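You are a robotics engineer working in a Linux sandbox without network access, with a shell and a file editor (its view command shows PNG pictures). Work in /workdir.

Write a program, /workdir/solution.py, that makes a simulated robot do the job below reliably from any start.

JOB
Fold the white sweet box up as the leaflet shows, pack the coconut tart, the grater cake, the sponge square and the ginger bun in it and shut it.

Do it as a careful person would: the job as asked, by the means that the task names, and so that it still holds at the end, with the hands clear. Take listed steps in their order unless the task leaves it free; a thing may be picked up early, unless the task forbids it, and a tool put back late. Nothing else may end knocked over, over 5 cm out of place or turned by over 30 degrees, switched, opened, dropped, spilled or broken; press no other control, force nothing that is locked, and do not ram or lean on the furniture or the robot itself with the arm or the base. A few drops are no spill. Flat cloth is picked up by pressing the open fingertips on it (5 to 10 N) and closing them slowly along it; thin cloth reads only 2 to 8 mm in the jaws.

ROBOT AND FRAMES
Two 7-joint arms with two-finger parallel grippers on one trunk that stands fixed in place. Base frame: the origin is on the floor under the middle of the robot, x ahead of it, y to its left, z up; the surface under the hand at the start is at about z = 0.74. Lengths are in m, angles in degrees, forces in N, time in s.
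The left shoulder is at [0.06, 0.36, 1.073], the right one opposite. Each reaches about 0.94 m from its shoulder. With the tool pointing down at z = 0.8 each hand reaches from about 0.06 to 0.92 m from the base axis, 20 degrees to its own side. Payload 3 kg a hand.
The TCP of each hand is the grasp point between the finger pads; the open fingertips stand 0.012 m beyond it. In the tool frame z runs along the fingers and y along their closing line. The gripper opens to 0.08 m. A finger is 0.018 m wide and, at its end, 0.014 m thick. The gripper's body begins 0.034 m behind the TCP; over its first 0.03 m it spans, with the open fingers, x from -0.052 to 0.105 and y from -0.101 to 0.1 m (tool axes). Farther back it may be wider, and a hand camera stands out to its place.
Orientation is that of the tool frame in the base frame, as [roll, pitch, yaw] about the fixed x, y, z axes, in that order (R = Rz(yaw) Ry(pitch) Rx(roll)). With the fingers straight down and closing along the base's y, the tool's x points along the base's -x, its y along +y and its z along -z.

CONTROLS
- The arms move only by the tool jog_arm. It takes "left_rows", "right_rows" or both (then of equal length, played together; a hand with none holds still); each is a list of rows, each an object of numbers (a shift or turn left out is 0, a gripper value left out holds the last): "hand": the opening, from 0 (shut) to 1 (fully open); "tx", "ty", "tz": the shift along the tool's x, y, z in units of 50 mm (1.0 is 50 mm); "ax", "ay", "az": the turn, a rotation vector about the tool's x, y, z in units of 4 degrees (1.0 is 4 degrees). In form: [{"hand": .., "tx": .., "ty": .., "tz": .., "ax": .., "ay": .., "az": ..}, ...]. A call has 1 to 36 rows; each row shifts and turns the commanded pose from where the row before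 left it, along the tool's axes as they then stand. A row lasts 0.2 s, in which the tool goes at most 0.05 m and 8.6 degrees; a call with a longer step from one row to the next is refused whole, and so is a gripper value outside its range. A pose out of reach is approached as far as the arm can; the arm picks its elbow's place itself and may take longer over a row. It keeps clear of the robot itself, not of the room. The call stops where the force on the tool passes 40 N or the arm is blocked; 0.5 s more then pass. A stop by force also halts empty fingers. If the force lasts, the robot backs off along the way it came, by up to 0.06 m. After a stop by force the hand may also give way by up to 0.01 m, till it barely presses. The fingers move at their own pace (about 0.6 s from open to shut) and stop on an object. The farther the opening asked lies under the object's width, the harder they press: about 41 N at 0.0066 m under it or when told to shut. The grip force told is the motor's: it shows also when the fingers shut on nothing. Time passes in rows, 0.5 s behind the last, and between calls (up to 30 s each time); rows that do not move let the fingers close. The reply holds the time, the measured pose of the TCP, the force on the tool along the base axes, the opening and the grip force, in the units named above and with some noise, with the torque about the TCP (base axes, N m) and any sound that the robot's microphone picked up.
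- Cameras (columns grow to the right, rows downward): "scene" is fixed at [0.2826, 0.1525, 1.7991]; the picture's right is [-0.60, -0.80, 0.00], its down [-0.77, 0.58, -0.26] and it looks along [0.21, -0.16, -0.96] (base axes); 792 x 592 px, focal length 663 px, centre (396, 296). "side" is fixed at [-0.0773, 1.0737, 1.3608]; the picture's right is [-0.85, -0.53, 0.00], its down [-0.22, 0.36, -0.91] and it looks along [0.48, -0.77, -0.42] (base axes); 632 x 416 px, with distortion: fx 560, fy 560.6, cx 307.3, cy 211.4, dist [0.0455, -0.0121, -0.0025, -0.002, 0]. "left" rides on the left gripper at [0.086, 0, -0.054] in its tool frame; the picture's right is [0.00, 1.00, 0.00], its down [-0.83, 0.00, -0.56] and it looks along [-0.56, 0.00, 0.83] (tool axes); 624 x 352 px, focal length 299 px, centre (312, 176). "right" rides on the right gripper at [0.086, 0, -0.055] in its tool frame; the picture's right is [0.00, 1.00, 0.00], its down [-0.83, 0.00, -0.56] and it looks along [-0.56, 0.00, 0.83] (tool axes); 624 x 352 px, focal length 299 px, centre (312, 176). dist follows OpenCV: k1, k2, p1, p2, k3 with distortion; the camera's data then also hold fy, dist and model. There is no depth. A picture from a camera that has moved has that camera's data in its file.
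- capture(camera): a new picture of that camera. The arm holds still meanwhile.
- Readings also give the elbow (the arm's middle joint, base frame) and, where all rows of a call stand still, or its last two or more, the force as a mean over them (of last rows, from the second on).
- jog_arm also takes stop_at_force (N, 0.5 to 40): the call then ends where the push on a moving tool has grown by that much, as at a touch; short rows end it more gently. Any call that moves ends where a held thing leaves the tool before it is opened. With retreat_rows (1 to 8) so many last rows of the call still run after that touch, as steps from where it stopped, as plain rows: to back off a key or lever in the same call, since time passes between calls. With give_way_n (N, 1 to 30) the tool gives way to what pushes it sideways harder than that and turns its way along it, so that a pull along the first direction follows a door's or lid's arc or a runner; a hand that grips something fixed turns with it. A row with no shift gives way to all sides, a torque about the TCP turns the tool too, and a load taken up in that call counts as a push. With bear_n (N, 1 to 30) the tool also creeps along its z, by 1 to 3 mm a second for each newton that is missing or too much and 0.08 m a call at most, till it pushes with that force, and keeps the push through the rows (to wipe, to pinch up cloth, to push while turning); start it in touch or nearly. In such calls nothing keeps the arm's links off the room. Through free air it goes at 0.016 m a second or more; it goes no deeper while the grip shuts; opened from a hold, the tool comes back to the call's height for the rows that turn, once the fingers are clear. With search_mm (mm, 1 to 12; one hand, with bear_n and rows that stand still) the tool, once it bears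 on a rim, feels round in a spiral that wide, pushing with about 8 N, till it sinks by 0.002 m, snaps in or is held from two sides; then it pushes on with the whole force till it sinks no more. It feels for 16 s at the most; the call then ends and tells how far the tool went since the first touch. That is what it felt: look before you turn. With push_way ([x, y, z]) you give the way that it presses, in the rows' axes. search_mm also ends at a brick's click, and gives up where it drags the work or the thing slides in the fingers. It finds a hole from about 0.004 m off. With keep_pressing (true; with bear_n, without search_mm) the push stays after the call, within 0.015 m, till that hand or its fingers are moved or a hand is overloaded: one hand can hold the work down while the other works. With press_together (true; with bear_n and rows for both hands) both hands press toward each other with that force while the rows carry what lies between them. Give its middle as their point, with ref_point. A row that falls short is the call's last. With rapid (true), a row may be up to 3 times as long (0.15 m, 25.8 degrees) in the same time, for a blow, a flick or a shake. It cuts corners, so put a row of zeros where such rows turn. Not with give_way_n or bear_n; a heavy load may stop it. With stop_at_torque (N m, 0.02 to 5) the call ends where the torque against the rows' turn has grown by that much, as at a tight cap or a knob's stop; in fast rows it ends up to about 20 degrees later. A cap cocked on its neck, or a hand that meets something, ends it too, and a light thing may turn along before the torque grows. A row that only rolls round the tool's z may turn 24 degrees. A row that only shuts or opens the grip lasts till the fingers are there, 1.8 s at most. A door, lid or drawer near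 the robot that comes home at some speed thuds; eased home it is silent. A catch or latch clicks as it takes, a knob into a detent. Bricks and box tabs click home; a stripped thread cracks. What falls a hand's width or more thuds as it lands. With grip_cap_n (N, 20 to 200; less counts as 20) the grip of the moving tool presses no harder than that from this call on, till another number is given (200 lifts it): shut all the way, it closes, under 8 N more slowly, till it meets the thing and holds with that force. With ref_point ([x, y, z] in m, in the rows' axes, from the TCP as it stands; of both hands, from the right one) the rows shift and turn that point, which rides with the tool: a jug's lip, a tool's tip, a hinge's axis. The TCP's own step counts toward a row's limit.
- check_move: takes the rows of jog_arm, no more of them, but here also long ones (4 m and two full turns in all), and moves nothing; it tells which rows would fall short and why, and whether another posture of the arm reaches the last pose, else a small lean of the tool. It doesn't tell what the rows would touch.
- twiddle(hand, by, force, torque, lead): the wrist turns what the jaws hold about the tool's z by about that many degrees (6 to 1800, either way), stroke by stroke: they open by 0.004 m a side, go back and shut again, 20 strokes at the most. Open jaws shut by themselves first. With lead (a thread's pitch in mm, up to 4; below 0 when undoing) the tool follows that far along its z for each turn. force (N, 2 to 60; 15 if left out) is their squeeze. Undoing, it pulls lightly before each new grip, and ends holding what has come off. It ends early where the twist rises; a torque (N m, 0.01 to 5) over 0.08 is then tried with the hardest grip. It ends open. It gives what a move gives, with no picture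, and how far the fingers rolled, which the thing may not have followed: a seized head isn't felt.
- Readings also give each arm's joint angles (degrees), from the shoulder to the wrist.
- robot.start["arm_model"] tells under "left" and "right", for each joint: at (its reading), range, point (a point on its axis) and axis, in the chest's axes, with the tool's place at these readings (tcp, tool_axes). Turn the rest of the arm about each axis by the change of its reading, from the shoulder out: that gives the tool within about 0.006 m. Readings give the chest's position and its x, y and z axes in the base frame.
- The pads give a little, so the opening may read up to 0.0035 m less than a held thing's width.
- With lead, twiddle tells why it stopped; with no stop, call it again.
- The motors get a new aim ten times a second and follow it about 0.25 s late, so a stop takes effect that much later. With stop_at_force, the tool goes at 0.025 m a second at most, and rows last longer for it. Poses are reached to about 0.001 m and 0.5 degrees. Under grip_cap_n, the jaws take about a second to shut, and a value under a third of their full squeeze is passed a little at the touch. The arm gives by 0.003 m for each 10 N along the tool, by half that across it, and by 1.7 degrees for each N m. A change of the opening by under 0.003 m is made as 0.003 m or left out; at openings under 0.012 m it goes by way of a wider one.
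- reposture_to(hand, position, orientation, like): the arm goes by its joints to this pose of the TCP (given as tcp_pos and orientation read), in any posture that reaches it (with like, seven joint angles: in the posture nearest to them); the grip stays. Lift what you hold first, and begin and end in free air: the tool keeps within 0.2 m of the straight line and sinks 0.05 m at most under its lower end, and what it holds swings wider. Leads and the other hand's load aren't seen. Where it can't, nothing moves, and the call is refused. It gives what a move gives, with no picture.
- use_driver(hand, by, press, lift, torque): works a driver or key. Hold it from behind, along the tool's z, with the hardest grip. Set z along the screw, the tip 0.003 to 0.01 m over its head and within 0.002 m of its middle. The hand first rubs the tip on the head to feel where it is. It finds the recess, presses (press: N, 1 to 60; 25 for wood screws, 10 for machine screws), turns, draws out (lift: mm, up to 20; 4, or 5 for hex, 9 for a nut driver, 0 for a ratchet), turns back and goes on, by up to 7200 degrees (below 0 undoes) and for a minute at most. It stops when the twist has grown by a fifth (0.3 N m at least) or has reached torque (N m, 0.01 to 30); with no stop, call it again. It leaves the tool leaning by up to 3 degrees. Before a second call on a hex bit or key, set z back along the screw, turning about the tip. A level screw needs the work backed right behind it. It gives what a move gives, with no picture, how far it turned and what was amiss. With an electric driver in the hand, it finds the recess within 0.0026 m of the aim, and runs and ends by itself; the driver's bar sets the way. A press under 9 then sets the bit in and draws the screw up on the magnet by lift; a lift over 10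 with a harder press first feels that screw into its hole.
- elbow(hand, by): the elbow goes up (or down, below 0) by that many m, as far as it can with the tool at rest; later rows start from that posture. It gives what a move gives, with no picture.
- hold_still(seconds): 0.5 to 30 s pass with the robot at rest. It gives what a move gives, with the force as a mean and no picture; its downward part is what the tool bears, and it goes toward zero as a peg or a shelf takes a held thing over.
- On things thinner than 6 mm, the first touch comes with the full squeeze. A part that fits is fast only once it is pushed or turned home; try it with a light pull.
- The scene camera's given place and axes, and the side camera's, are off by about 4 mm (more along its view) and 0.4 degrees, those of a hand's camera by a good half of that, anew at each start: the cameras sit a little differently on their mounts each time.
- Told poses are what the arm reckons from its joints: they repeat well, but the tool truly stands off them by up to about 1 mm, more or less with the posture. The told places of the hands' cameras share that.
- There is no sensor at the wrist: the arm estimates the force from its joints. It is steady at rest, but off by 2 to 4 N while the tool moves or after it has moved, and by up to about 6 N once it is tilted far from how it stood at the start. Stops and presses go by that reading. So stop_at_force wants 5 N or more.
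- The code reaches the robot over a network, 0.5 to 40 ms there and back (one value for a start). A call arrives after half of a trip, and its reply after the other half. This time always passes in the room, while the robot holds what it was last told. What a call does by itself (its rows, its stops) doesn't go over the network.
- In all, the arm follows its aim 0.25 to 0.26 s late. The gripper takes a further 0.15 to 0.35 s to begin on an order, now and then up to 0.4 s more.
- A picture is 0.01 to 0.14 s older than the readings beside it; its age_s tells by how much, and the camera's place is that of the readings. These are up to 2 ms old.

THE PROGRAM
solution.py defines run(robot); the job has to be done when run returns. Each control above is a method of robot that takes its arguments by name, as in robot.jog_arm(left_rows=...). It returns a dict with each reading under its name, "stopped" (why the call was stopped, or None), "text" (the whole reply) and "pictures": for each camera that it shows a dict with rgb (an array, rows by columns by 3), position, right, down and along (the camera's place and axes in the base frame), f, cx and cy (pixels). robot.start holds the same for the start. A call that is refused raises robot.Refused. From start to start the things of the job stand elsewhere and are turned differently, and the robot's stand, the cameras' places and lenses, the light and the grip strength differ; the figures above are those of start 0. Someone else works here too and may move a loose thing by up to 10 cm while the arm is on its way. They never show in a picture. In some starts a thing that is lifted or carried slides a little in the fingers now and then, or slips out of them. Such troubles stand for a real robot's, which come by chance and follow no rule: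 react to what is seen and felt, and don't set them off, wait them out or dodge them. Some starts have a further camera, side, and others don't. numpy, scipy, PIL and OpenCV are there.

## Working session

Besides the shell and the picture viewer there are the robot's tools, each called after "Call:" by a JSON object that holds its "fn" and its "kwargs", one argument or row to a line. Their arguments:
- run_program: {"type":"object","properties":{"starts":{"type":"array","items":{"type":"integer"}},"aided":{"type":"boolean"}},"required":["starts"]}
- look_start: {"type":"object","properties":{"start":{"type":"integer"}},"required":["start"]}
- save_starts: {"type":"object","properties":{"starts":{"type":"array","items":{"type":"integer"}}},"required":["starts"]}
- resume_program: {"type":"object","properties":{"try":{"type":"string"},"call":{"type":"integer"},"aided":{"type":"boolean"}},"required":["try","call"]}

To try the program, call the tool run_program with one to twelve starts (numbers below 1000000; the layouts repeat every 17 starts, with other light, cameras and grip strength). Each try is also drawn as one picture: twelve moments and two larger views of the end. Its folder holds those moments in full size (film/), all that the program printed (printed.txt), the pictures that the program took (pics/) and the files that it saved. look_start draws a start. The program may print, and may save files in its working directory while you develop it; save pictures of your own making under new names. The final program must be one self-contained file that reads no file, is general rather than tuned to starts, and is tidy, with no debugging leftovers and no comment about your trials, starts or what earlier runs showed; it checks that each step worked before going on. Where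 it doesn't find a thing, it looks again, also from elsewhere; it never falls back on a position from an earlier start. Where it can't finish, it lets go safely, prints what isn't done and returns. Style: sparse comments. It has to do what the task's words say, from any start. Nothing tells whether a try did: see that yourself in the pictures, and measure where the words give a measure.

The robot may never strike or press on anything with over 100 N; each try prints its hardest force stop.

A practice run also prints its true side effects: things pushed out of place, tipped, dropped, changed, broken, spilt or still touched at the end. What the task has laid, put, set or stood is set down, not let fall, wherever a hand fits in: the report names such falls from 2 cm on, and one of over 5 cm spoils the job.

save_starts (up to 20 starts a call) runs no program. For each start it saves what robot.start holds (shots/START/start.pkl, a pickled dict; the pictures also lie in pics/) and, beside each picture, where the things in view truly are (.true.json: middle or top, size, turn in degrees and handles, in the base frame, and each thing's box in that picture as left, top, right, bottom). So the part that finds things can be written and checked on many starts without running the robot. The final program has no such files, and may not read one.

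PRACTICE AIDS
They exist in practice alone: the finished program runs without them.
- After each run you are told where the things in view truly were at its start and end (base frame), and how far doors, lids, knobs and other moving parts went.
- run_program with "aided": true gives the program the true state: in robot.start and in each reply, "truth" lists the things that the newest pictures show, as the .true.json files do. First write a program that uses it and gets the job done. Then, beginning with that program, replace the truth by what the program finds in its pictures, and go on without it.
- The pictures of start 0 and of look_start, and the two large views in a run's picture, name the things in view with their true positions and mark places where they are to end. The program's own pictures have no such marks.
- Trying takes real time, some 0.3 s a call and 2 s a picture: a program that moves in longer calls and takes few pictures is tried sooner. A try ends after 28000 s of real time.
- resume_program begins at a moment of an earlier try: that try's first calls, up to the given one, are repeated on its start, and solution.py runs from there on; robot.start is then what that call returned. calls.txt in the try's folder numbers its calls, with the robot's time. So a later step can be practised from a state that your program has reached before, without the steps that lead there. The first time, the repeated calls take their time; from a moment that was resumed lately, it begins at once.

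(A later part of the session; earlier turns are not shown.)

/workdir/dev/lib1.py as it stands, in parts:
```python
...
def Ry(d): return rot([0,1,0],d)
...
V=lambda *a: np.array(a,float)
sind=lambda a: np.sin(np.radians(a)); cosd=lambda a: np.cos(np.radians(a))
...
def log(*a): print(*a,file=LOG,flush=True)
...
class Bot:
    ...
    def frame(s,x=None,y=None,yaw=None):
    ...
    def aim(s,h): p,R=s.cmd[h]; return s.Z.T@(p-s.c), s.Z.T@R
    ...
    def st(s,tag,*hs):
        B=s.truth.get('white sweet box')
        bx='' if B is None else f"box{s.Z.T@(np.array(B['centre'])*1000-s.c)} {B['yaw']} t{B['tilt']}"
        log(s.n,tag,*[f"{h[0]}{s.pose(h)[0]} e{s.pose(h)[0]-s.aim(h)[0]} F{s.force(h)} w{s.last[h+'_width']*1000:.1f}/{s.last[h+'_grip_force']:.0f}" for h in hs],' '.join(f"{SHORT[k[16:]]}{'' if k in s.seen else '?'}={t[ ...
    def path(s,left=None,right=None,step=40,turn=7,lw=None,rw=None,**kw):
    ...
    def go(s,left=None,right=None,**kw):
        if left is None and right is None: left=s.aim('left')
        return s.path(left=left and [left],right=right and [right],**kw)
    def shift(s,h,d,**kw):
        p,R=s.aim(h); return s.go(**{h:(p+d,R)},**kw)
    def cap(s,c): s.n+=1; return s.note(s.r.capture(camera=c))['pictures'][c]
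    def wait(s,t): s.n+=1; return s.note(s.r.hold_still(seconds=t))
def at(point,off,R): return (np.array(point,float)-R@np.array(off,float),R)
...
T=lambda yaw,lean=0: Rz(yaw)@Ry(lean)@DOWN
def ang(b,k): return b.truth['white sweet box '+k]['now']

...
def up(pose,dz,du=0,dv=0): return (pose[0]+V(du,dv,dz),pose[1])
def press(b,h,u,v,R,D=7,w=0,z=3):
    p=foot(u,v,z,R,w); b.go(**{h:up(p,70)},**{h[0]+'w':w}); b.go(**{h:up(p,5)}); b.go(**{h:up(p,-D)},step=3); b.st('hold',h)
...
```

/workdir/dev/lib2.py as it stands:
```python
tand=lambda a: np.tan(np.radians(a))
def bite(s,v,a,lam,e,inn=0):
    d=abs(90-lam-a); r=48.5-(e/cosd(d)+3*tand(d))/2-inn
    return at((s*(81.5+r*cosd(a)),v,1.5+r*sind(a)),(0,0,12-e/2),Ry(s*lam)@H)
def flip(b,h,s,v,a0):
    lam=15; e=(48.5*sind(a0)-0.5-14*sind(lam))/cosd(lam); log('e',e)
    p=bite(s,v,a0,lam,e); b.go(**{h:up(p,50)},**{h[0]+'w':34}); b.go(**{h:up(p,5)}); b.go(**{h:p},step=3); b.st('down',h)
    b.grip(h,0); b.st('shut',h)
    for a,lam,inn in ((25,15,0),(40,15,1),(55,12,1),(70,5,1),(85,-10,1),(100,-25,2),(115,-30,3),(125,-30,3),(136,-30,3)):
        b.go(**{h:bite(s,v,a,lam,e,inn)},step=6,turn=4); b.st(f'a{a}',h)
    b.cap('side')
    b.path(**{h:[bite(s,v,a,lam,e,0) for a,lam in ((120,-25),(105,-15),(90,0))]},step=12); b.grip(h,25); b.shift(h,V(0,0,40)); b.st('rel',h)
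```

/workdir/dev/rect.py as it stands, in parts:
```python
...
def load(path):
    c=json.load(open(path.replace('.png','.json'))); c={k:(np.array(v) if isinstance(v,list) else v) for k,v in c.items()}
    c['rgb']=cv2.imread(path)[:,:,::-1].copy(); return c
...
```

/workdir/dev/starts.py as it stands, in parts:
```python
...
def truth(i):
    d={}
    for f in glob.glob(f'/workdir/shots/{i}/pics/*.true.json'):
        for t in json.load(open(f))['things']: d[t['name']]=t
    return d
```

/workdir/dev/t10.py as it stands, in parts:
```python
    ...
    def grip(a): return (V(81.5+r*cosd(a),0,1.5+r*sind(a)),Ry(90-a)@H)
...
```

Call:
{"fn": "resume_program", "kwargs": {
  "try": "028_start3",
  "call": 43,
  "aided": true
}}

```text
start 3: the program ran to its end; ended at 85 s after 13 calls; force stops 1, the hardest at 40 N; side effects: sweet box right side is still touched; picture: runs/029_start3/film.png
truly, at the start (base frame, m): white sweet box middle [0.5, 0.208, 0.741], turned -7.0 degrees; coconut tart middle [0.635, -0.133, 0.762], turned 162.0 degrees; white sweet box inside top [0.501, 0.21, 0.743], turned -7.0 degrees; grater cake middle [0.609, -0.211, 0.762], turned 166.0 degrees; sponge square middle [0.583, -0.288, 0.762], turned 157.0 degrees; ginger bun middle [0.557, -0.366, 0.762], turned 162.0 degrees; cooling board middle [0.596, -0.249, 0.746], turned 162.0 degrees; white sweet box right side middle [0.606, 0.195, 0.741], turned to 0.0 degrees (shut 90.0, open 0.0); white sweet box right back ear middle [0.62, 0.304, 0.741], turned to 0.0 degrees (shut 90.0, open 0.0); white sweet box right front ear middle [0.592, 0.083, 0.741], turned to -0.0 degrees (shut 90.0, open 0.0); leaflet middle [0.872, 0.054, 0.873], turned -83.0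 degrees; white sweet box back wall middle [0.514, 0.318, 0.741], turned to -0.0 degrees (shut 90.0, open 0.0); white sweet box front wall middle [0.486, 0.098, 0.741], turned to -0.0 degrees (shut 90.0, open 0.0); white sweet box wall top middle [0.483, 0.07, 0.741], turned to -0.0 degrees (shut 90.0, open 0.0); white sweet box right lid wing middle [0.623, 0.415, 0.741], turned to 0.0 degrees (shut 90.0, open 0.0); white sweet box inner wall middle [0.48, 0.043, 0.741], turned to 0.0 degrees (shut 90.0, open 0.0)
truly, at the end (base frame, m): white sweet box middle [0.498, 0.207, 0.743], turned -5.0 degrees; coconut tart middle [0.635, -0.133, 0.762], turned 162.0 degrees; white sweet box inside top [0.499, 0.209, 0.744], turned -5.0 degrees; grater cake middle [0.609, -0.211, 0.762], turned 166.0 degrees; sponge square middle [0.583, -0.288, 0.762], turned 157.0 degrees; ginger bun middle [0.557, -0.366, 0.762], turned 162.0 degrees; white sweet box right side middle [0.571, 0.201, 0.767], turned to 110.0 degrees (shut 90.0, open 0.0); white sweet box right back ear middle [0.58, 0.312, 0.767], turned to 0.0 degrees (shut 90.0, open 0.0); white sweet box right front ear middle [0.562, 0.089, 0.767], turned to -0.0 degrees (shut 90.0, open 0.0); white sweet box back wall middle [0.507, 0.318, 0.743], turned to 0.1 degrees (shut 90.0, open 0.0); white sweet box front wall middle [0.49, 0.096, 0.743], turned to 0.1 degrees (shut 90.0, open 0.0); white sweet box wall top middle [0.487, 0.068, 0.743], turned to 0.0 degrees (shut 90.0, open 0.0); white sweet box inner wall middle [0.485, 0.041, 0.743], turned to 0.0 degrees (shut 90.0, open 0.0); white sweet box left front ear middle [0.384, 0.103, 0.742], turned to 0.0 degrees (shut 90.0, open 0.0); white sweet box left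 side middle [0.393, 0.216, 0.742], turned to 0.4 degrees (shut 90.0, open 0.0); white sweet box left back ear middle [0.402, 0.326, 0.742], turned to 0.2 degrees (shut 90.0, open 0.0)
truly, parts that move: white sweet box right side turns from 90 (shut) to 0 (open) degrees: 0 at the start, 0 to 129.7 on the way, 110 at the end; white sweet box right back ear turns from 90 (shut) to 0 (open) degrees: 0 at the start, 0 to 0 on the way, 0 at the end; white sweet box right front ear turns from 90 (shut) to 0 (open) degrees: -0 at the start, -0 to -0 on the way, -0 at the end; white sweet box back wall turns from 90 (shut) to 0 (open) degrees: -0 at the start, -0 to 0.1 on the way, 0.1 at the end; white sweet box front wall turns from 90 (shut) to 0 (open) degrees: -0 at the start, -0 to 0.1 on the way, 0.1 at the end; white sweet box wall top turns from 90 (shut) to 0 (open) degrees: -0 at the start, -0 to -0 on the way, 0 at the end; white sweet box right lid wing turns from 90 (shut) to 0 (open) degrees: 0 at the start, 0 to 0 on the way, 0 at the end; white sweet box inner wall turns from 90 (shut) to 0 (open) degrees: 0 at the start, 0 to 0 on the way, 0 at the end
```

```bash
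cd /workdir; cat $(ls -d runs/* | tail -1)/log.txt | cut -c1-200
```

```text
frame 501 211 -4.96
1 top l[52.1 -0.3 42.3] e[ 3.4 -0.3  6.3] F[ 7.   2.  16.6] w2.6/44 RS=129.7 box[ 4.1 -0.7  1. ] -5.0 t0
2 a128 l[53.6 -0.4 45. ] e[ 2.5 -0.4  2.5] F[5.7 1.3 9.4] w2.3/44 RS=123.7 box[ 1.1 -0.9  1. ] -4.0 t0
3 a120 l[57.2 -0.2 47.7] e[ 0.8 -0.2  1.5] F[3.3 1.7 6.2] w2.0/44 RS=117.8 box[ 0.1 -1.   1. ] -5.0 t0
4 a112 l[63.2 -0.3 50.5] e[ 0.7 -0.3  1.3] F[0.6 1.3 6.2] w2.0/44 RS=110.8 box[ 0.1 -1.   1. ] -5.0 t0
5 a105 l[68.5 -0.3 52. ] e[ 0.3 -0.3  0.8] F[-0.3  0.4  5. ] w2.0/44 RS=104.7 box[ 1.1 -0.9  1. ] -5.0 t0
6 a97 l[75.8 -0.2 53.4] e[ 0.7 -0.2  0.9] F[-1.   0.5  4.1] w2.0/44 RS=97.2 box[ 1.1 -0.9  1. ] -5.0 t0
7 a90 l[82.5 -0.3 54.1] e[ 1.  -0.3  1.2] F[ 0.2 -1.9  5.5] w2.0/44 RS=89.9 box[ 1.1 -0.9  1. ] -5.0 t0
8 open l[82.4 -0.1 55.1] e[ 0.9 -0.1  2.2] F[-0.1 -0.3  0.2] w13.9/0 RS=74.5 box[-6.  -0.5  1. ] -5.0 t0
9 open l[82.3 -0.1 55. ] e[ 0.8 -0.1  2.1] F[-0.1 -0.2  0.1] w13.9/0 RS=74.3 box[-6.  -0.5  1. ] -6.0 t0
10 open l[82.3 -0.1 55. ] e[ 0.8 -0.1  2.1] F[-0.3 -0.1  0.1] w25.1/0 RS=70.1 box[-6.  -0.5  1. ] -6.0 t0
11 shut l[82.3 -0.2 56.8] e[ 0.8 -0.2  3.9] F[-1.5 -0.   3.7] w2.3/44 RS=76.3 box[-9.9 -1.9  1. ] -5.0 t0
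12 TEXT ['stops so far: 1, the hardest at 40 N']
12 STOP stopped in row 6 (left hand): the force on the tool passed its limit at 40 N (the readings are from after the stop); the commanded pose is now the measured one
12 halt l[58.2 -2.1 56.8] e[0. 0. 0.] F[ 2.1  0.3 -0.5] w1.7/44 r[ -98.2 -234.4  128.9] e[ 0.7 -0.7  0.4] F[2.7 0.8 0.4] w70.0/0 RS=110.0 box[-2.6 -4.2  3. ] -5.0 t1
```

```bash
cd /workdir; cat > dev/t18.py <<'E'
def main(b):
    b.frame(501,211,-4.96); h='left'; s=1; v=0; e=9.06
    b.cmd[h]=(lambda p,R:(b.c+b.Z@p,b.Z@R))(*bite(s,v,136,-30,e,3))
    def back(top):
        b.path(**{h:[bite(s,v,a,max(-30,90-a),e,0) for a in range(top-10,79,-10)]},step=12)
        b.grip(h,50); b.wait(1); b.st('open',h); b.frame()
    b.wait(8); b.st('top',h); back(130)
    e=14
    for t in (0,0,20,30):
        a0=int(ang(b,'right side')); b.go(**{h:bite(s,v,a0,90-a0,e,-1)}); b.grip(h,0); b.st('shut',h)
        b.path(**{h:[bite(s,v,a,max(-33,90-a),e,0) for a in list(range(a0+10,120,10))+[125]]},step=8); b.st(f'top',h)
        if t: b.wait(t); b.st(f'held{t}',h)
        back(125)
    b.wait(20); b.st('later')
E
cat dev/lib1.py dev/lib2.py dev/t18.py > solution.py
```

```text
(no output)
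```

Call:
{"fn": "resume_program", "kwargs": {
  "try": "028_start3",
  "call": 43,
  "aided": true
}}

```text
start 3: the program ran to its end; ended at 111 s after 20 calls; force stops 1, the hardest at 40 N; side effects: sweet box right side is still touched; picture: runs/030_start3/film.png
truly, at the start (base frame, m): white sweet box middle [0.5, 0.208, 0.741], turned -7.0 degrees; coconut tart middle [0.635, -0.133, 0.762], turned 162.0 degrees; white sweet box inside top [0.501, 0.21, 0.743], turned -7.0 degrees; grater cake middle [0.609, -0.211, 0.762], turned 166.0 degrees; sponge square middle [0.583, -0.288, 0.762], turned 157.0 degrees; ginger bun middle [0.557, -0.366, 0.762], turned 162.0 degrees; cooling board middle [0.596, -0.249, 0.746], turned 162.0 degrees; white sweet box right side middle [0.606, 0.195, 0.741], turned to 0.0 degrees (shut 90.0, open 0.0); white sweet box right back ear middle [0.62, 0.304, 0.741], turned to 0.0 degrees (shut 90.0, open 0.0); white sweet box right front ear middle [0.592, 0.083, 0.741], turned to -0.0 degrees (shut 90.0, open 0.0); leaflet middle [0.872, 0.054, 0.873], turned -83.0 degrees; white sweet box back wall middle [0.514, 0.318, 0.741], turned to -0.0 degrees (shut 90.0, open 0.0); white sweet box front wall middle [0.486, 0.098, 0.741], turned to -0.0 degrees (shut 90.0, open 0.0); white sweet box wall top middle [0.483, 0.07, 0.741], turned to -0.0 degrees (shut 90.0, open 0.0); white sweet box right lid wing middle [0.623, 0.415, 0.741], turned to 0.0 degrees (shut 90.0, open 0.0); white sweet box inner wall middle [0.48, 0.043, 0.741], turned to 0.0 degrees (shut 90.0, open 0.0)
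truly, at the end (base frame, m): white sweet box middle [0.501, 0.21, 0.741], turned -5.0 degrees; coconut tart middle [0.635, -0.133, 0.762], turned 162.0 degrees; white sweet box inside top [0.501, 0.212, 0.743], turned -5.0 degrees; grater cake middle [0.609, -0.211, 0.762], turned 166.0 degrees; sponge square middle [0.583, -0.288, 0.762], turned 157.0 degrees; ginger bun middle [0.557, -0.366, 0.762], turned 162.0 degrees; white sweet box right side middle [0.571, 0.204, 0.764], turned to 116.9 degrees (shut 90.0, open 0.0); white sweet box right back ear middle [0.581, 0.314, 0.763], turned to 0.0 degrees (shut 90.0, open 0.0); white sweet box right front ear middle [0.562, 0.092, 0.763], turned to 0.0 degrees (shut 90.0, open 0.0); white sweet box front wall middle [0.491, 0.099, 0.742], turned to 0.2 degrees (shut 90.0, open 0.0); white sweet box back wall middle [0.511, 0.321, 0.741], turned to -0.0 degrees (shut 90.0, open 0.0); white sweet box wall top middle [0.489, 0.072, 0.742], turned to -0.0 degrees (shut 90.0, open 0.0); white sweet box left side middle [0.396, 0.22, 0.742], turned to 0.2 degrees (shut 90.0, open 0.0); white sweet box inner wall middle [0.487, 0.044, 0.742], turned to -0.0 degrees (shut 90.0, open 0.0); white sweet box left front ear middle [0.386, 0.108, 0.742], turned to 0.1 degrees (shut 90.0, open 0.0); white sweet box left back ear middle [0.406, 0.33, 0.742], turned to 0.3 degrees (shut 90.0, open 0.0)
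truly, parts that move: white sweet box right side turns from 90 (shut) to 0 (open) degrees: 0 at the start, 0 to 130.4 on the way, 116.9 at the end; white sweet box right back ear turns from 90 (shut) to 0 (open) degrees: 0 at the start, 0 to 0 on the way, 0 at the end; white sweet box right front ear turns from 90 (shut) to 0 (open) degrees: -0 at the start, -0 to -0 on the way, 0 at the end; white sweet box back wall turns from 90 (shut) to 0 (open) degrees: -0 at the start, -0 to 0.1 on the way, -0 at the end; white sweet box front wall turns from 90 (shut) to 0 (open) degrees: -0 at the start, -0 to 0.2 on the way, 0.2 at the end; white sweet box wall top turns from 90 (shut) to 0 (open) degrees: -0 at the start, -0 to -0 on the way, -0 at the end; white sweet box right lid wing turns from 90 (shut) to 0 (open) degrees: 0 at the start, 0 to 0 on the way, 0 at the end; white sweet box inner wall turns from 90 (shut) to 0 (open) degrees: 0 at the start, 0 to 0 on the way, -0 at the end
```

```bash
cd /workdir; cat $(ls -d runs/* | tail -1)/log.txt | cut -c1-200
```

```text
frame 501 211 -4.96
1 top l[51.6 -0.  42.1] e[ 2.9 -0.   6.1] F[ 5.5  1.9 16.3] w2.6/44 RS=130.4 box[ 3.1 -0.7  1. ] -5.0 t0
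4 open l[91.2  0.7 54.3] e[0.7 0.7 2.1] F[ 1.2  1.1 -0.1] w49.5/0 RS=76.7 box[0. 0. 2.] -5.0 t0
frame 501.0 211.0 -5.08
6 shut l[93.2  0.1 47.6] e[0.2 0.1 0. ] F[ 0.4  1.2 -0.1] w2.3/44 RS=75.6 box[0. 0. 2.] -5.0 t0
7 top l[54.1 -0.3 41.7] e[-0.9 -0.3  2.1] F[2.  2.4 7.1] w2.3/44 RS=123.2 box[-1.  -0.1  1. ] -5.0 t0
10 open l[86.6 -0.7 50.2] e[ 1.1 -0.7  2.4] F[-0.   1.2 -0.4] w49.8/0 RS=76.7 box[1.  0.1 1. ] -5.0 t0
frame 502.0 211.0 -5.07
12 shut l[93.1  0.4 47.4] e[ 0.1  0.4 -0.2] F[ 1.8  1.  -0.7] w2.3/44 RS=76.1 box[0. 0. 1.] -5.0 t0
13 top l[55.   0.4 41.7] e[-0.   0.4  2.1] F[0.1 1.3 4.5] w2.3/44 RS=122.8 box[ 0.1 -1.   2. ] -5.0 t0
16 open l[86.7 -0.3 50.3] e[ 1.1 -0.3  2.5] F[-0.   0.5  1. ] w50.2/0 RS=76.7 box[ 1.1 -0.9  2. ] -5.0 t0
frame 503.0 210.0 -4.96
18 shut l[93.4 -0.2 47.2] e[ 0.4 -0.2 -0.4] F[1.7 1.4 0.4] w2.3/44 RS=75.6 box[0. 0. 2.] -5.0 t0
19 TEXT ['stops so far: 1, the hardest at 40 N']
19 STOP stopped in row 9 (left hand): the force on the tool passed its limit at 40 N (the readings are from after the stop); the commanded pose is now the measured one
19 halt l[57.9 -0.2 44. ] e[0. 0. 0.] F[3.3 0.5 1.6] w2.3/44 r[-100.6 -232.8  128.1] e[ 0.3  0.  -0.4] F[1.5 0.8 0.1] w70.0/0 RS=116.9 box[-2.  -0.2  1. ] -5.0 t0
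```

```bash
cd /workdir; cat > dev/t18.py <<'E'
def main(b):
    b.frame(501,211,-4.96); h='left'; s=1; v=0; e=9.06
    b.cmd[h]=(lambda p,R:(b.c+b.Z@p,b.Z@R))(*bite(s,v,136,-30,e,3))
    def back(top,a1):
        b.path(**{h:[up(bite(s,v,a,max(-35,90-a),e,0),2) for a in list(range(top-10,a1,-10))+[a1]]},step=8,turn=5)
        b.grip(h,50); b.wait(1); b.st('open',h); b.frame()
    b.go(**{h:bite(s,v,125,-30,e,0)},step=4); back(130,80)
    e=11
    for t in (4,8,16,30,60):
        a0=int(ang(b,'right side')); b.go(**{h:bite(s,v,a0,90-a0,e,-1)}); b.grip(h,0)
        b.path(**{h:[up(bite(s,v,a,max(-35,90-a),e,0),2) for a in list(range(a0+10,120,10))+[125]]},step=8,turn=5)
        b.st(f'top',h)
        for k in range(0,t,30): b.wait(min(t,30))
        b.st(f'held{t}',h)
        back(125,a0+10)
    b.wait(30); b.st('later')
E
cat dev/lib1.py dev/lib2.py dev/t18.py > solution.py
```

```text
(no output)
```

Call:
{"fn": "resume_program", "kwargs": {
  "try": "028_start3",
  "call": 43,
  "aided": true
}}

```text
start 3: the program ran to its end; ended at 284 s after 41 calls; force stops 0; side effects: none; picture: runs/031_start3/film.png
truly, at the start (base frame, m): white sweet box middle [0.5, 0.208, 0.741], turned -7.0 degrees; coconut tart middle [0.635, -0.133, 0.762], turned 162.0 degrees; white sweet box inside top [0.501, 0.21, 0.743], turned -7.0 degrees; grater cake middle [0.609, -0.211, 0.762], turned 166.0 degrees; sponge square middle [0.583, -0.288, 0.762], turned 157.0 degrees; ginger bun middle [0.557, -0.366, 0.762], turned 162.0 degrees; cooling board middle [0.596, -0.249, 0.746], turned 162.0 degrees; white sweet box right side middle [0.606, 0.195, 0.741], turned to 0.0 degrees (shut 90.0, open 0.0); white sweet box right back ear middle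 [0.62, 0.304, 0.741], turned to 0.0 degrees (shut 90.0, open 0.0); white sweet box right front ear middle [0.592, 0.083, 0.741], turned to -0.0 degrees (shut 90.0, open 0.0); leaflet middle [0.872, 0.054, 0.873], turned -83.0 degrees; white sweet box back wall middle [0.514, 0.318, 0.741], turned to -0.0 degrees (shut 90.0, open 0.0); white sweet box front wall middle [0.486, 0.098, 0.741], turned to -0.0 degrees (shut 90.0, open 0.0); white sweet box wall top middle [0.483, 0.07, 0.741], turned to -0.0 degrees (shut 90.0, open 0.0); white sweet box right lid wing middle [0.623, 0.415, 0.741], turned to 0.0 degrees (shut 90.0, open 0.0); white sweet box inner wall middle [0.48, 0.043, 0.741], turned to 0.0 degrees (shut 90.0, open 0.0)
truly, at the end (base frame, m): white sweet box middle [0.498, 0.212, 0.742], turned -5.0 degrees; coconut tart middle [0.635, -0.133, 0.762], turned 162.0 degrees; white sweet box inside top [0.498, 0.213, 0.743], turned -5.0 degrees; grater cake middle [0.609, -0.211, 0.762], turned 166.0 degrees; sponge square middle [0.583, -0.288, 0.762], turned 157.0 degrees; ginger bun middle [0.557, -0.366, 0.762], turned 162.0 degrees; white sweet box right side middle [0.587, 0.204, 0.765], turned to 71.1 degrees (shut 90.0, open 0.0); white sweet box right back ear middle [0.596, 0.314, 0.765], turned to 0.0 degrees (shut 90.0, open 0.0); white sweet box right front ear middle [0.577, 0.092, 0.765], turned to 0.0 degrees (shut 90.0, open 0.0); white sweet box back wall middle [0.507, 0.323, 0.742], turned to -0.2 degrees (shut 90.0, open 0.0); white sweet box front wall middle [0.488, 0.101, 0.742], turned to 0.4 degrees (shut 90.0, open 0.0); white sweet box inner wall middle [0.484, 0.046, 0.742], turned to -0.0 degrees (shut 90.0, open 0.0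); white sweet box wall top middle [0.486, 0.073, 0.742], turned to -0.0 degrees (shut 90.0, open 0.0); white sweet box left front ear middle [0.383, 0.109, 0.742], turned to 0.3 degrees (shut 90.0, open 0.0); white sweet box left side middle [0.392, 0.221, 0.742], turned to 0.6 degrees (shut 90.0, open 0.0); white sweet box right lid wing middle [0.612, 0.423, 0.742], turned to 0.1 degrees (shut 90.0, open 0.0)
truly, parts that move: white sweet box right side turns from 90 (shut) to 0 (open) degrees: 0 at the start, 0 to 129.5 on the way, 71.1 at the end; white sweet box right back ear turns from 90 (shut) to 0 (open) degrees: 0 at the start, 0 to 0 on the way, 0 at the end; white sweet box right front ear turns from 90 (shut) to 0 (open) degrees: -0 at the start, -0 to -0 on the way, 0 at the end; white sweet box back wall turns from 90 (shut) to 0 (open) degrees: -0 at the start, -0.4 to 0.2 on the way, -0.2 at the end; white sweet box front wall turns from 90 (shut) to 0 (open) degrees: -0 at the start, -0 to 0.4 on the way, 0.4 at the end; white sweet box wall top turns from 90 (shut) to 0 (open) degrees: -0 at the start, -0 to -0 on the way, -0 at the end; white sweet box right lid wing turns from 90 (shut) to 0 (open) degrees: 0 at the start, 0 to 0.1 on the way, 0.1 at the end; white sweet box inner wall turns from 90 (shut) to 0 (open) degrees: 0 at the start, 0 to 0 on the way, -0 at the end
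```

```bash
cd /workdir; cat $(ls -d runs/* | tail -1)/log.txt | grep -v frame | cut -c1-200
```

```text
4 open l[90.4  0.5 53.6] e[-0.   0.5 -0.6] F[-0.2  1.8  1.1] w49.5/0 RS=68.4 box[0. 0. 1.] -5.0 t0
7 top l[53.3 -0.2 44.1] e[ 0.2 -0.2  0.1] F[2.5 0.  3. ] w2.0/44 RS=124.1 box[ 1.1 -0.9  2. ] -5.0 t0
8 held4 l[53.2  0.1 44.1] e[0.1 0.1 0.1] F[2.8 0.9 4.6] w2.0/44 RS=124.0 box[ 1.1 -0.9  2. ] -4.0 t0
11 open l[92.  -0.  51.3] e[ 0.3 -0.  -0.6] F[ 1.  -0.3  0. ] w49.8/0 RS=70.7 box[-1.  -0.1  1. ] -5.0 t0
14 top l[53.5 -0.3 44.5] e[ 0.4 -0.3  0.5] F[ 1.9 -1.8  1.4] w2.0/44 RS=123.4 box[1.  0.1 2. ] -5.0 t0
15 held8 l[53.5 -0.3 44.2] e[ 0.4 -0.3  0.2] F[ 1.5 -1.5  0.8] w2.0/44 RS=123.3 box[1.  0.1 2. ] -5.0 t0
18 open l[90.1 -0.2 52.2] e[-0.  -0.2 -0. ] F[1.2 1.3 1. ] w50.2/0 RS=70.7 box[-1.  -0.1  1. ] -5.0 t0
21 top l[54.3  0.4 44.3] e[1.2 0.4 0.3] F[ 2.4 -0.1  1.7] w2.0/44 RS=123.4 box[2.  0.2 2. ] -5.0 t0
22 held16 l[53.6  0.2 44.1] e[0.5 0.2 0.1] F[ 2.5 -1.4  0.6] w2.0/44 RS=123.4 box[1.  0.1 2. ] -5.0 t0
25 open l[90.3  0.1 52.4] e[0.2 0.1 0.2] F[1.2 1.5 0.3] w50.2/0 RS=70.8 box[-1.  -0.1  1. ] -5.0 t0
28 top l[53.7  0.1 43.8] e[ 0.6  0.1 -0.2] F[2.7 1.1 0.9] w2.0/44 RS=123.7 box[0.9 1.1 2. ] -5.0 t0
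29 held30 l[53.7  0.2 43.8] e[ 0.6  0.2 -0.2] F[2.7 1.2 0.9] w2.0/44 RS=123.6 box[0.9 1.1 2. ] -5.0 t0
32 open l[90.3  0.4 51.2] e[ 0.2  0.4 -1. ] F[ 2.5  1.2 -0.9] w49.8/0 RS=70.9 box[-1.1  0.9  2. ] -5.0 t0
35 top l[53.6  0.4 42.8] e[ 0.5  0.4 -1.2] F[3.2 0.4 1.2] w2.0/44 RS=123.9 box[0. 0. 2.] -5.0 t0
37 held60 l[53.7  0.4 42.8] e[ 0.6  0.4 -1.2] F[3.3 0.3 1.2] w2.0/44 RS=123.7 box[0. 0. 2.] -5.0 t0
40 open l[90.6  0.2 51. ] e[ 0.5  0.2 -1.2] F[ 1.2  0.  -0.6] w49.8/0 RS=71.1 box[1.  0.1 2. ] -5.0 t0
41 later RS=71.1 box[0. 0. 2.] -5.0 t0
```

```bash
cd /workdir; cat > dev/lib2.py <<'E'
tand=lambda a: np.tan(np.radians(a))
Q=T(225,35)
def bite(s,v,a,lam,e,inn=0):
    d=abs(90-lam-a); r=48.5-(e/cosd(d)+3*tand(d))/2-inn
    return at((s*(81.5+r*cosd(a)),v,1.5+r*sind(a)),(0,0,12-e/2),Ry(s*lam)@H)
def flip(b,h,s,v,a0):
    lam=min(22,a0); e=min(11,(48.5*sind(a0)-1.5-14*sind(lam))/cosd(lam)); log('e',e)
    p=bite(s,v,a0,lam,e); b.go(**{h:up(p,50)},**{h[0]+'w':34}); b.go(**{h:up(p,5)}); b.go(**{h:p},step=3); b.st('down',h)
    b.grip(h,0); b.st('shut',h)
    b.path(**{h:[bite(s,v,a,lam,e,-1) for a in np.linspace(a0,90-lam,6)[1:]]},step=6); b.st('flip',h)
    return e,90-lam
def swing(b,h,s,v,e,a0,a1):
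    b.path(**{h:[up(bite(s,v,a,90-a,e),2) for a in np.linspace(a0,a1,int(abs(a1-a0)/5)+2)[1:]]},step=8,turn=5); b.st(f'swing{a1}',h)
def over(b,h,s,v,a0,top=152):
    f=lambda a,d: (V(s*(81.5+48.5*cosd(a)),v,13.5+48.5*sind(a)+1.5*abs(cosd(a))-d),H)
    b.go(**{h:f(a0,-30)},**{h[0]+'w':0}); b.go(**{h:f(a0,-3)}); b.go(**{h:f(a0,3)},step=3); b.st('on',h)
    b.path(**{h:[f(a,3) for a in np.linspace(a0,100,6)[1:]]},step=4); b.st('100',h)
    b.path(**{h:[f(a,3) for a in np.linspace(100,top-4,9)[1:]]},step=5); b.wait(4); b.st('top',h)
    b.path(**{h:[f(a,2) for a in np.linspace(top-4,90,9)[1:]]+[f(90,-20)]},step=6); b.st('rel',h)
E
cat > dev/t19.py <<'E'
def main(b):
    b.frame(500.2,208,-7.3)
    b.go(left=(V(135,50,200),T(-45)),right=(V(-50,-300,200),T(110)))
    R=Ry(2.6)@H; off=(0,40,12); v=5
    def pad(a,sq): return at((81.5+48.5*cosd(a)+1.5*sind(a)-sq,v,0.0+48.5*sind(a)),off,R)
    b.go(left=up(pad(0,-6),60),lw=80); b.go(left=up(pad(0,-4),5))
    press(b,'right',-62,-15,Q,D=8)
    b.go(left=pad(0,-4),step=2); b.go(left=pad(0,7),step=3); b.st('sq','left','right')
    b.path(left=[pad(a,np.interp(a,(0,15,30,45),(7,6.5,4,2))) for a in range(5,46,5)],step=6); b.wait(2); b.st('lift','left','right')
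    b.path(left=[pad(35,1),pad(25,0),pad(18,-5)],step=8); b.shift('right',V(0,0,15),step=5); b.go(left=up(b.aim('left'),40),right=up(b.aim('right'),40,-40,-20)); b.st('rel'); b.frame()
    e,a=flip(b,'left',1,20,ang(b,'right side')); swing(b,'left',1,20,e,a,90)
    b.frame()
    press(b,'right',-100,-35,Q)
    p0=b.aim('left'); tilt=lambda t: up(p0,163*sind(t),163*(cosd(t)-1))
    b.path(left=[tilt(t) for t in (8,16,24,32,40,46)],step=10); b.wait(3); b.st('tilt','left','right'); b.cap('side')
    b.path(left=[tilt(t) for t in (38,30,24)],step=15); b.shift('right',V(0,0,30),step=6)
    b.go(left=tilt(12),right=up(b.aim('right'),60,-30,-100),step=20); b.go(left=tilt(2),step=10); b.go(left=p0,step=3); b.st('down','left')
    b.go(right=(V(-50,-300,200),T(110)))
    b.frame(); swing(b,'left',1,20,e,90,126); b.wait(4); swing(b,'left',1,20,e,126,75); b.grip('left',30); b.shift('left',V(0,0,50)); b.st('rel'); b.frame()
    e,a=flip(b,'left',-1,0,ang(b,'left side')); swing(b,'left',-1,0,e,a,126); b.wait(4); b.st('top','left'); swing(b,'left',-1,0,e,126,75); b.grip('left',30); b.shift('left',V(0,0,50)); b.st('rel'); b.frame()
    over(b,'left',-1,0,ang(b,'left side')); b.frame()
    over(b,'left',1,0,ang(b,'right side')); b.cap('side')
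E
cat dev/lib1.py dev/lib2.py dev/t19.py > solution.py
```

```text
(no output)
```

Call:
{"fn": "run_program", "kwargs": {
  "starts": [3],
  "aided": true
}}

```text
start 3: the program ran to its end; ended at 9 s after 5 calls; force stops 0; side effects: none; picture: runs/032_start3/film.png
truly, at the start (base frame, m): white sweet box middle [0.5, 0.208, 0.741], turned -7.0 degrees; coconut tart middle [0.635, -0.133, 0.762], turned 162.0 degrees; white sweet box inside top [0.501, 0.21, 0.743], turned -7.0 degrees; grater cake middle [0.609, -0.211, 0.762], turned 166.0 degrees; sponge square middle [0.583, -0.288, 0.762], turned 157.0 degrees; ginger bun middle [0.557, -0.366, 0.762], turned 162.0 degrees; cooling board middle [0.596, -0.249, 0.746], turned 162.0 degrees; white sweet box right side middle [0.606, 0.195, 0.741], turned to 0.0 degrees (shut 90.0, open 0.0); white sweet box right back ear middle [0.62, 0.304, 0.741], turned to 0.0 degrees (shut 90.0, open 0.0); white sweet box right front ear middle [0.592, 0.083, 0.741], turned to -0.0 degrees (shut 90.0, open 0.0); leaflet middle [0.872, 0.054, 0.873], turned -83.0 degrees; white sweet box back wall middle [0.514, 0.318, 0.741], turned to -0.0 degrees (shut 90.0, open 0.0); white sweet box front wall middle [0.486, 0.098, 0.741], turned to -0.0 degrees (shut 90.0, open 0.0); white sweet box wall top middle [0.483, 0.07, 0.741], turned to -0.0 degrees (shut 90.0, open 0.0); white sweet box right lid wing middle [0.623, 0.415, 0.741], turned to 0.0 degrees (shut 90.0, open 0.0); white sweet box inner wall middle [0.48, 0.043, 0.741], turned to 0.0 degrees (shut 90.0, open 0.0)
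truly, at the end (base frame, m): white sweet box middle [0.5, 0.208, 0.741], turned -7.0 degrees; coconut tart middle [0.635, -0.133, 0.762], turned 162.0 degrees; white sweet box inside top [0.501, 0.21, 0.743], turned -7.0 degrees; grater cake middle [0.609, -0.211, 0.762], turned 166.0 degrees; sponge square middle [0.583, -0.288, 0.762], turned 157.0 degrees; ginger bun middle [0.557, -0.366, 0.762], turned 162.0 degrees; white sweet box right side middle [0.606, 0.195, 0.741], turned to 0.0 degrees (shut 90.0, open 0.0); white sweet box right back ear middle [0.62, 0.304, 0.741], turned to 0.0 degrees (shut 90.0, open 0.0); white sweet box right front ear middle [0.592, 0.083, 0.741], turned to -0.0 degrees (shut 90.0, open 0.0); white sweet box back wall middle [0.514, 0.318, 0.741], turned to -0.0 degrees (shut 90.0, open 0.0); white sweet box front wall middle [0.486, 0.098, 0.741], turned to -0.0 degrees (shut 90.0, open 0.0); white sweet box inner wall middle [0.48, 0.043, 0.741], turned to 0.0 degrees (shut 90.0, open 0.0); white sweet box wall top middle [0.483, 0.07, 0.741], turned to -0.0 degrees (shut 90.0, open 0.0); white sweet box left front ear middle [0.381, 0.11, 0.741], turned to -0.0 degrees (shut 90.0, open 0.0); white sweet box left side middle [0.395, 0.221, 0.741], turned to 0.0 degrees (shut 90.0, open 0.0); white sweet box right lid wing middle [0.623, 0.415, 0.741], turned to 0.0 degrees (shut 90.0, open 0.0)
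truly, parts that move: white sweet box right side turns from 90 (shut) to 0 (open) degrees: 0 at the start, 0 to 0 on the way, 0 at the end; white sweet box right back ear turns from 90 (shut) to 0 (open) degrees: 0 at the start, 0 to 0 on the way, 0 at the end; white sweet box right front ear turns from 90 (shut) to 0 (open) degrees: -0 at the start, -0 to -0 on the way, -0 at the end; white sweet box back wall turns from 90 (shut) to 0 (open) degrees: -0 at the start, -0 to -0 on the way, -0 at the end; white sweet box front wall turns from 90 (shut) to 0 (open) degrees: -0 at the start, -0 to -0 on the way, -0 at the end; white sweet box wall top turns from 90 (shut) to 0 (open) degrees: -0 at the start, -0 to -0 on the way, -0 at the end; white sweet box right lid wing turns from 90 (shut) to 0 (open) degrees: 0 at the start, 0 to 0 on the way, 0 at the end; white sweet box inner wall turns from 90 (shut) to 0 (open) degrees: 0 at the start, 0 to 0 on the way, 0 at the end
```

```bash
cd /workdir; cat $(ls -d runs/* | tail -1)/log.txt | grep -v frame | cut -c1-200
```

```text
4 TEXT ['right hand out of reach, approached as far as the arm can: row 8 (row 8: the arm would meet the other arm; short by 0.007 m and 3.0 degrees)']
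4 STOP None
4 halt l[94.4  5.2 18.9] e[-0.2  0.2  0.1] F[1.4 0.2 1.5] w79.9/0 r[ -58.3 -174.8  150.1] e[0. 0. 0.] F[ 2.2 -0.3  1.1] w0.0/34  box[-0.2 -0.   1. ] -7.0 t0
```

```bash
cd /workdir; python - <<'E'
import pickle,numpy as np,json,sys
sys.path.insert(0,'dev'); from starts import *
np.set_printoptions(suppress=True,precision=3,linewidth=170)
for i in range(17):
    s=pickle.load(open(f'shots/{i}/start.pkl','rb'))
    if i==0: print(s.keys()); print(s['arm_model']['right'])
    T=truth(i); L=T.get('leaflet')
    print(i,s['chest position'],np.array(s['left_tcp_pos']),np.array(s['left_orientation']),np.array(s['right_tcp_pos']),np.array(s['right_orientation']),list(s['pictures'])[3:], L and (L['centre'],L['yaw'],L['size']))
E
```

```text
dict_keys(['stopped', 'text', 't', 'left_tcp_pos', 'left_orientation', 'left_ft_force', 'left_ft_torque', 'left_width', 'left_grip_force', 'left_joint angles', 'left_elbow', 'right_tcp_pos', 'right_orientation', 'right_ft_force', 'right_ft_torque', 'right_width', 'right_grip_force', 'right_joint angles', 'right_elbow', 'chest position', 'chest axes', 'pictures', 'arm_model'])
{'at': [3.42, 2.1, -0.64, 121.25, 0.04, 56.7, 2.79], 'range': [[-164.0, 164.0], [-99.0, 99.0], [-164.0, 164.0], [6.0, 174.0], [-164.0, 164.0], [-33.0, 179.0], [-209.0, 119.0]], 'point': [[0.06, -0.36, 0.0], [0.06, -0.36, 0.0], [0.0716, -0.3593, 0.3158], [0.1539, -0.3553, 0.3128], [0.5196, -0.3376, 0.1705], [0.5196, -0.3376, 0.1705], [0.6074, -0.3334, 0.0634]], 'axis': [[0.0, 0.0, 1.0], [-0.0596, 0.9982, 0.0], [0.0367, 0.0022, 0.9993], [-0.0484, 0.9988, -0.0004], [0.8343, 0.0402, -0.5498], [-0.0481, 0.9988, 0.0001], [-0.0009, 0.0001, -1.0]], 'slides': [False, False, False, False, False, False, False], 'tcp': [0.6073, -0.3334, -0.0366], 'tool_axes': [[-1.0, 0.0006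, 0.0009], [0.0006, 1.0, 0.0001], [-0.0009, 0.0001, -1.0]]}
0 [-0.0001, -0.0002, 1.0729] [0.536 0.18  1.03 ] [-180.    0.  180.] [ 0.607 -0.334  1.036] [ 180.    -0.1 -180. ] ['side'] None
1 [-0.0, -0.0002, 1.073] [0.608 0.324 1.025] [-180.    0. -180.] [ 0.612 -0.231  1.03 ] [180.   0. 180.] ['side'] ([0.752, 0.352, 0.873], -87.0, [0.42, 0.193, 0.265])
2 [0.0001, -0.0, 1.0731] [0.607 0.281 1.042] [-180.    0. -180.] [ 0.52  -0.171  1.001] [ 180.    0. -180.] ['side'] ([0.865, 0.16, 0.873], -100.0, [0.42, 0.193, 0.265])
3 [0.0001, 0.0, 1.073] [0.641 0.198 1.077] [179.9  -0.1 179.9] [ 0.536 -0.293  1.01 ] [-180.    0. -180.] ['side'] ([0.872, 0.054, 0.873], -83.0, [0.42, 0.193, 0.265])
4 [-0.0, 0.0001, 1.0731] [0.53  0.11  1.052] [ 180.     0.1 -180. ] [ 0.554 -0.274  0.994] [-180.     0.1 -180. ] ['side'] None
5 [-0.0001, -0.0002, 1.0731] [0.644 0.263 1.012] [-180.    0.  180.] [ 0.551 -0.196  1.055] [180.   0. 180.] ['side'] None
6 [-0.0, -0.0, 1.0729] [0.485 0.335 1.038] [-180.     0.1 -180. ] [ 0.552 -0.114  1.038] [-180.     0.1 -179.9] ['side'] None
7 [-0.0, 0.0001, 1.0729] [0.63  0.117 1.065] [-180.     0.1  179.9] [ 0.464 -0.318  0.974] [ 179.9   -0.1 -179.6] ['side'] ([0.87, 0.169, 0.873], -83.0, [0.42, 0.193, 0.265])
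8 [-0.0, -0.0001, 1.073] [0.592 0.307 0.988] [-180.    0.  180.] [ 0.619 -0.195  1.015] [ 180.    -0.1 -180. ] ['side'] None
9 [0.0002, -0.0001, 1.0729] [0.659 0.225 0.981] [ 180.    0. -180.] [ 0.528 -0.313  1.018] [180.    0.  179.9] ['side'] None
10 [-0.0001, -0.0, 1.073] [0.554 0.245 0.975] [180.   0. 180.] [ 0.478 -0.224  1.055] [-180.    0.  180.] ['side'] None
11 [-0.0002, -0.0001, 1.0729] [0.408 0.045 1.064] [ 180.    0. -180.] [ 0.53  -0.36   0.976] [-180.    0.  180.] ['side'] None
12 [0.0002, -0.0001, 1.0731] [0.58  0.227 0.998] [-180.    0.  180.] [ 0.632 -0.299  1.079] [180.    0.  179.9] ['side'] None
13 [0.0001, -0.0002, 1.073] [0.465 0.23  1.024] [ 180.    0. -180.] [ 0.536 -0.173  0.983] [-180.    0.  180.] ['side'] None
14 [0.0001, -0.0001, 1.0732] [0.653 0.159 1.06 ] [-180.    0.  180.] [ 0.495 -0.294  0.987] [179.9   0.1 180. ] ['side'] ([0.892, 0.222, 0.873], -89.0, [0.42, 0.193, 0.265])
15 [0.0002, 0.0, 1.0731] [0.51  0.177 1.026] [-180.     0.   179.9] [ 0.551 -0.258  0.973] [-180.    0. -180.] ['side'] None
16 [-0.0, -0.0001, 1.0727] [0.498 0.168 1.062] [180.   0. 180.] [ 0.369 -0.644  1.007] [-180.    0.  180.] ['side'] None
```

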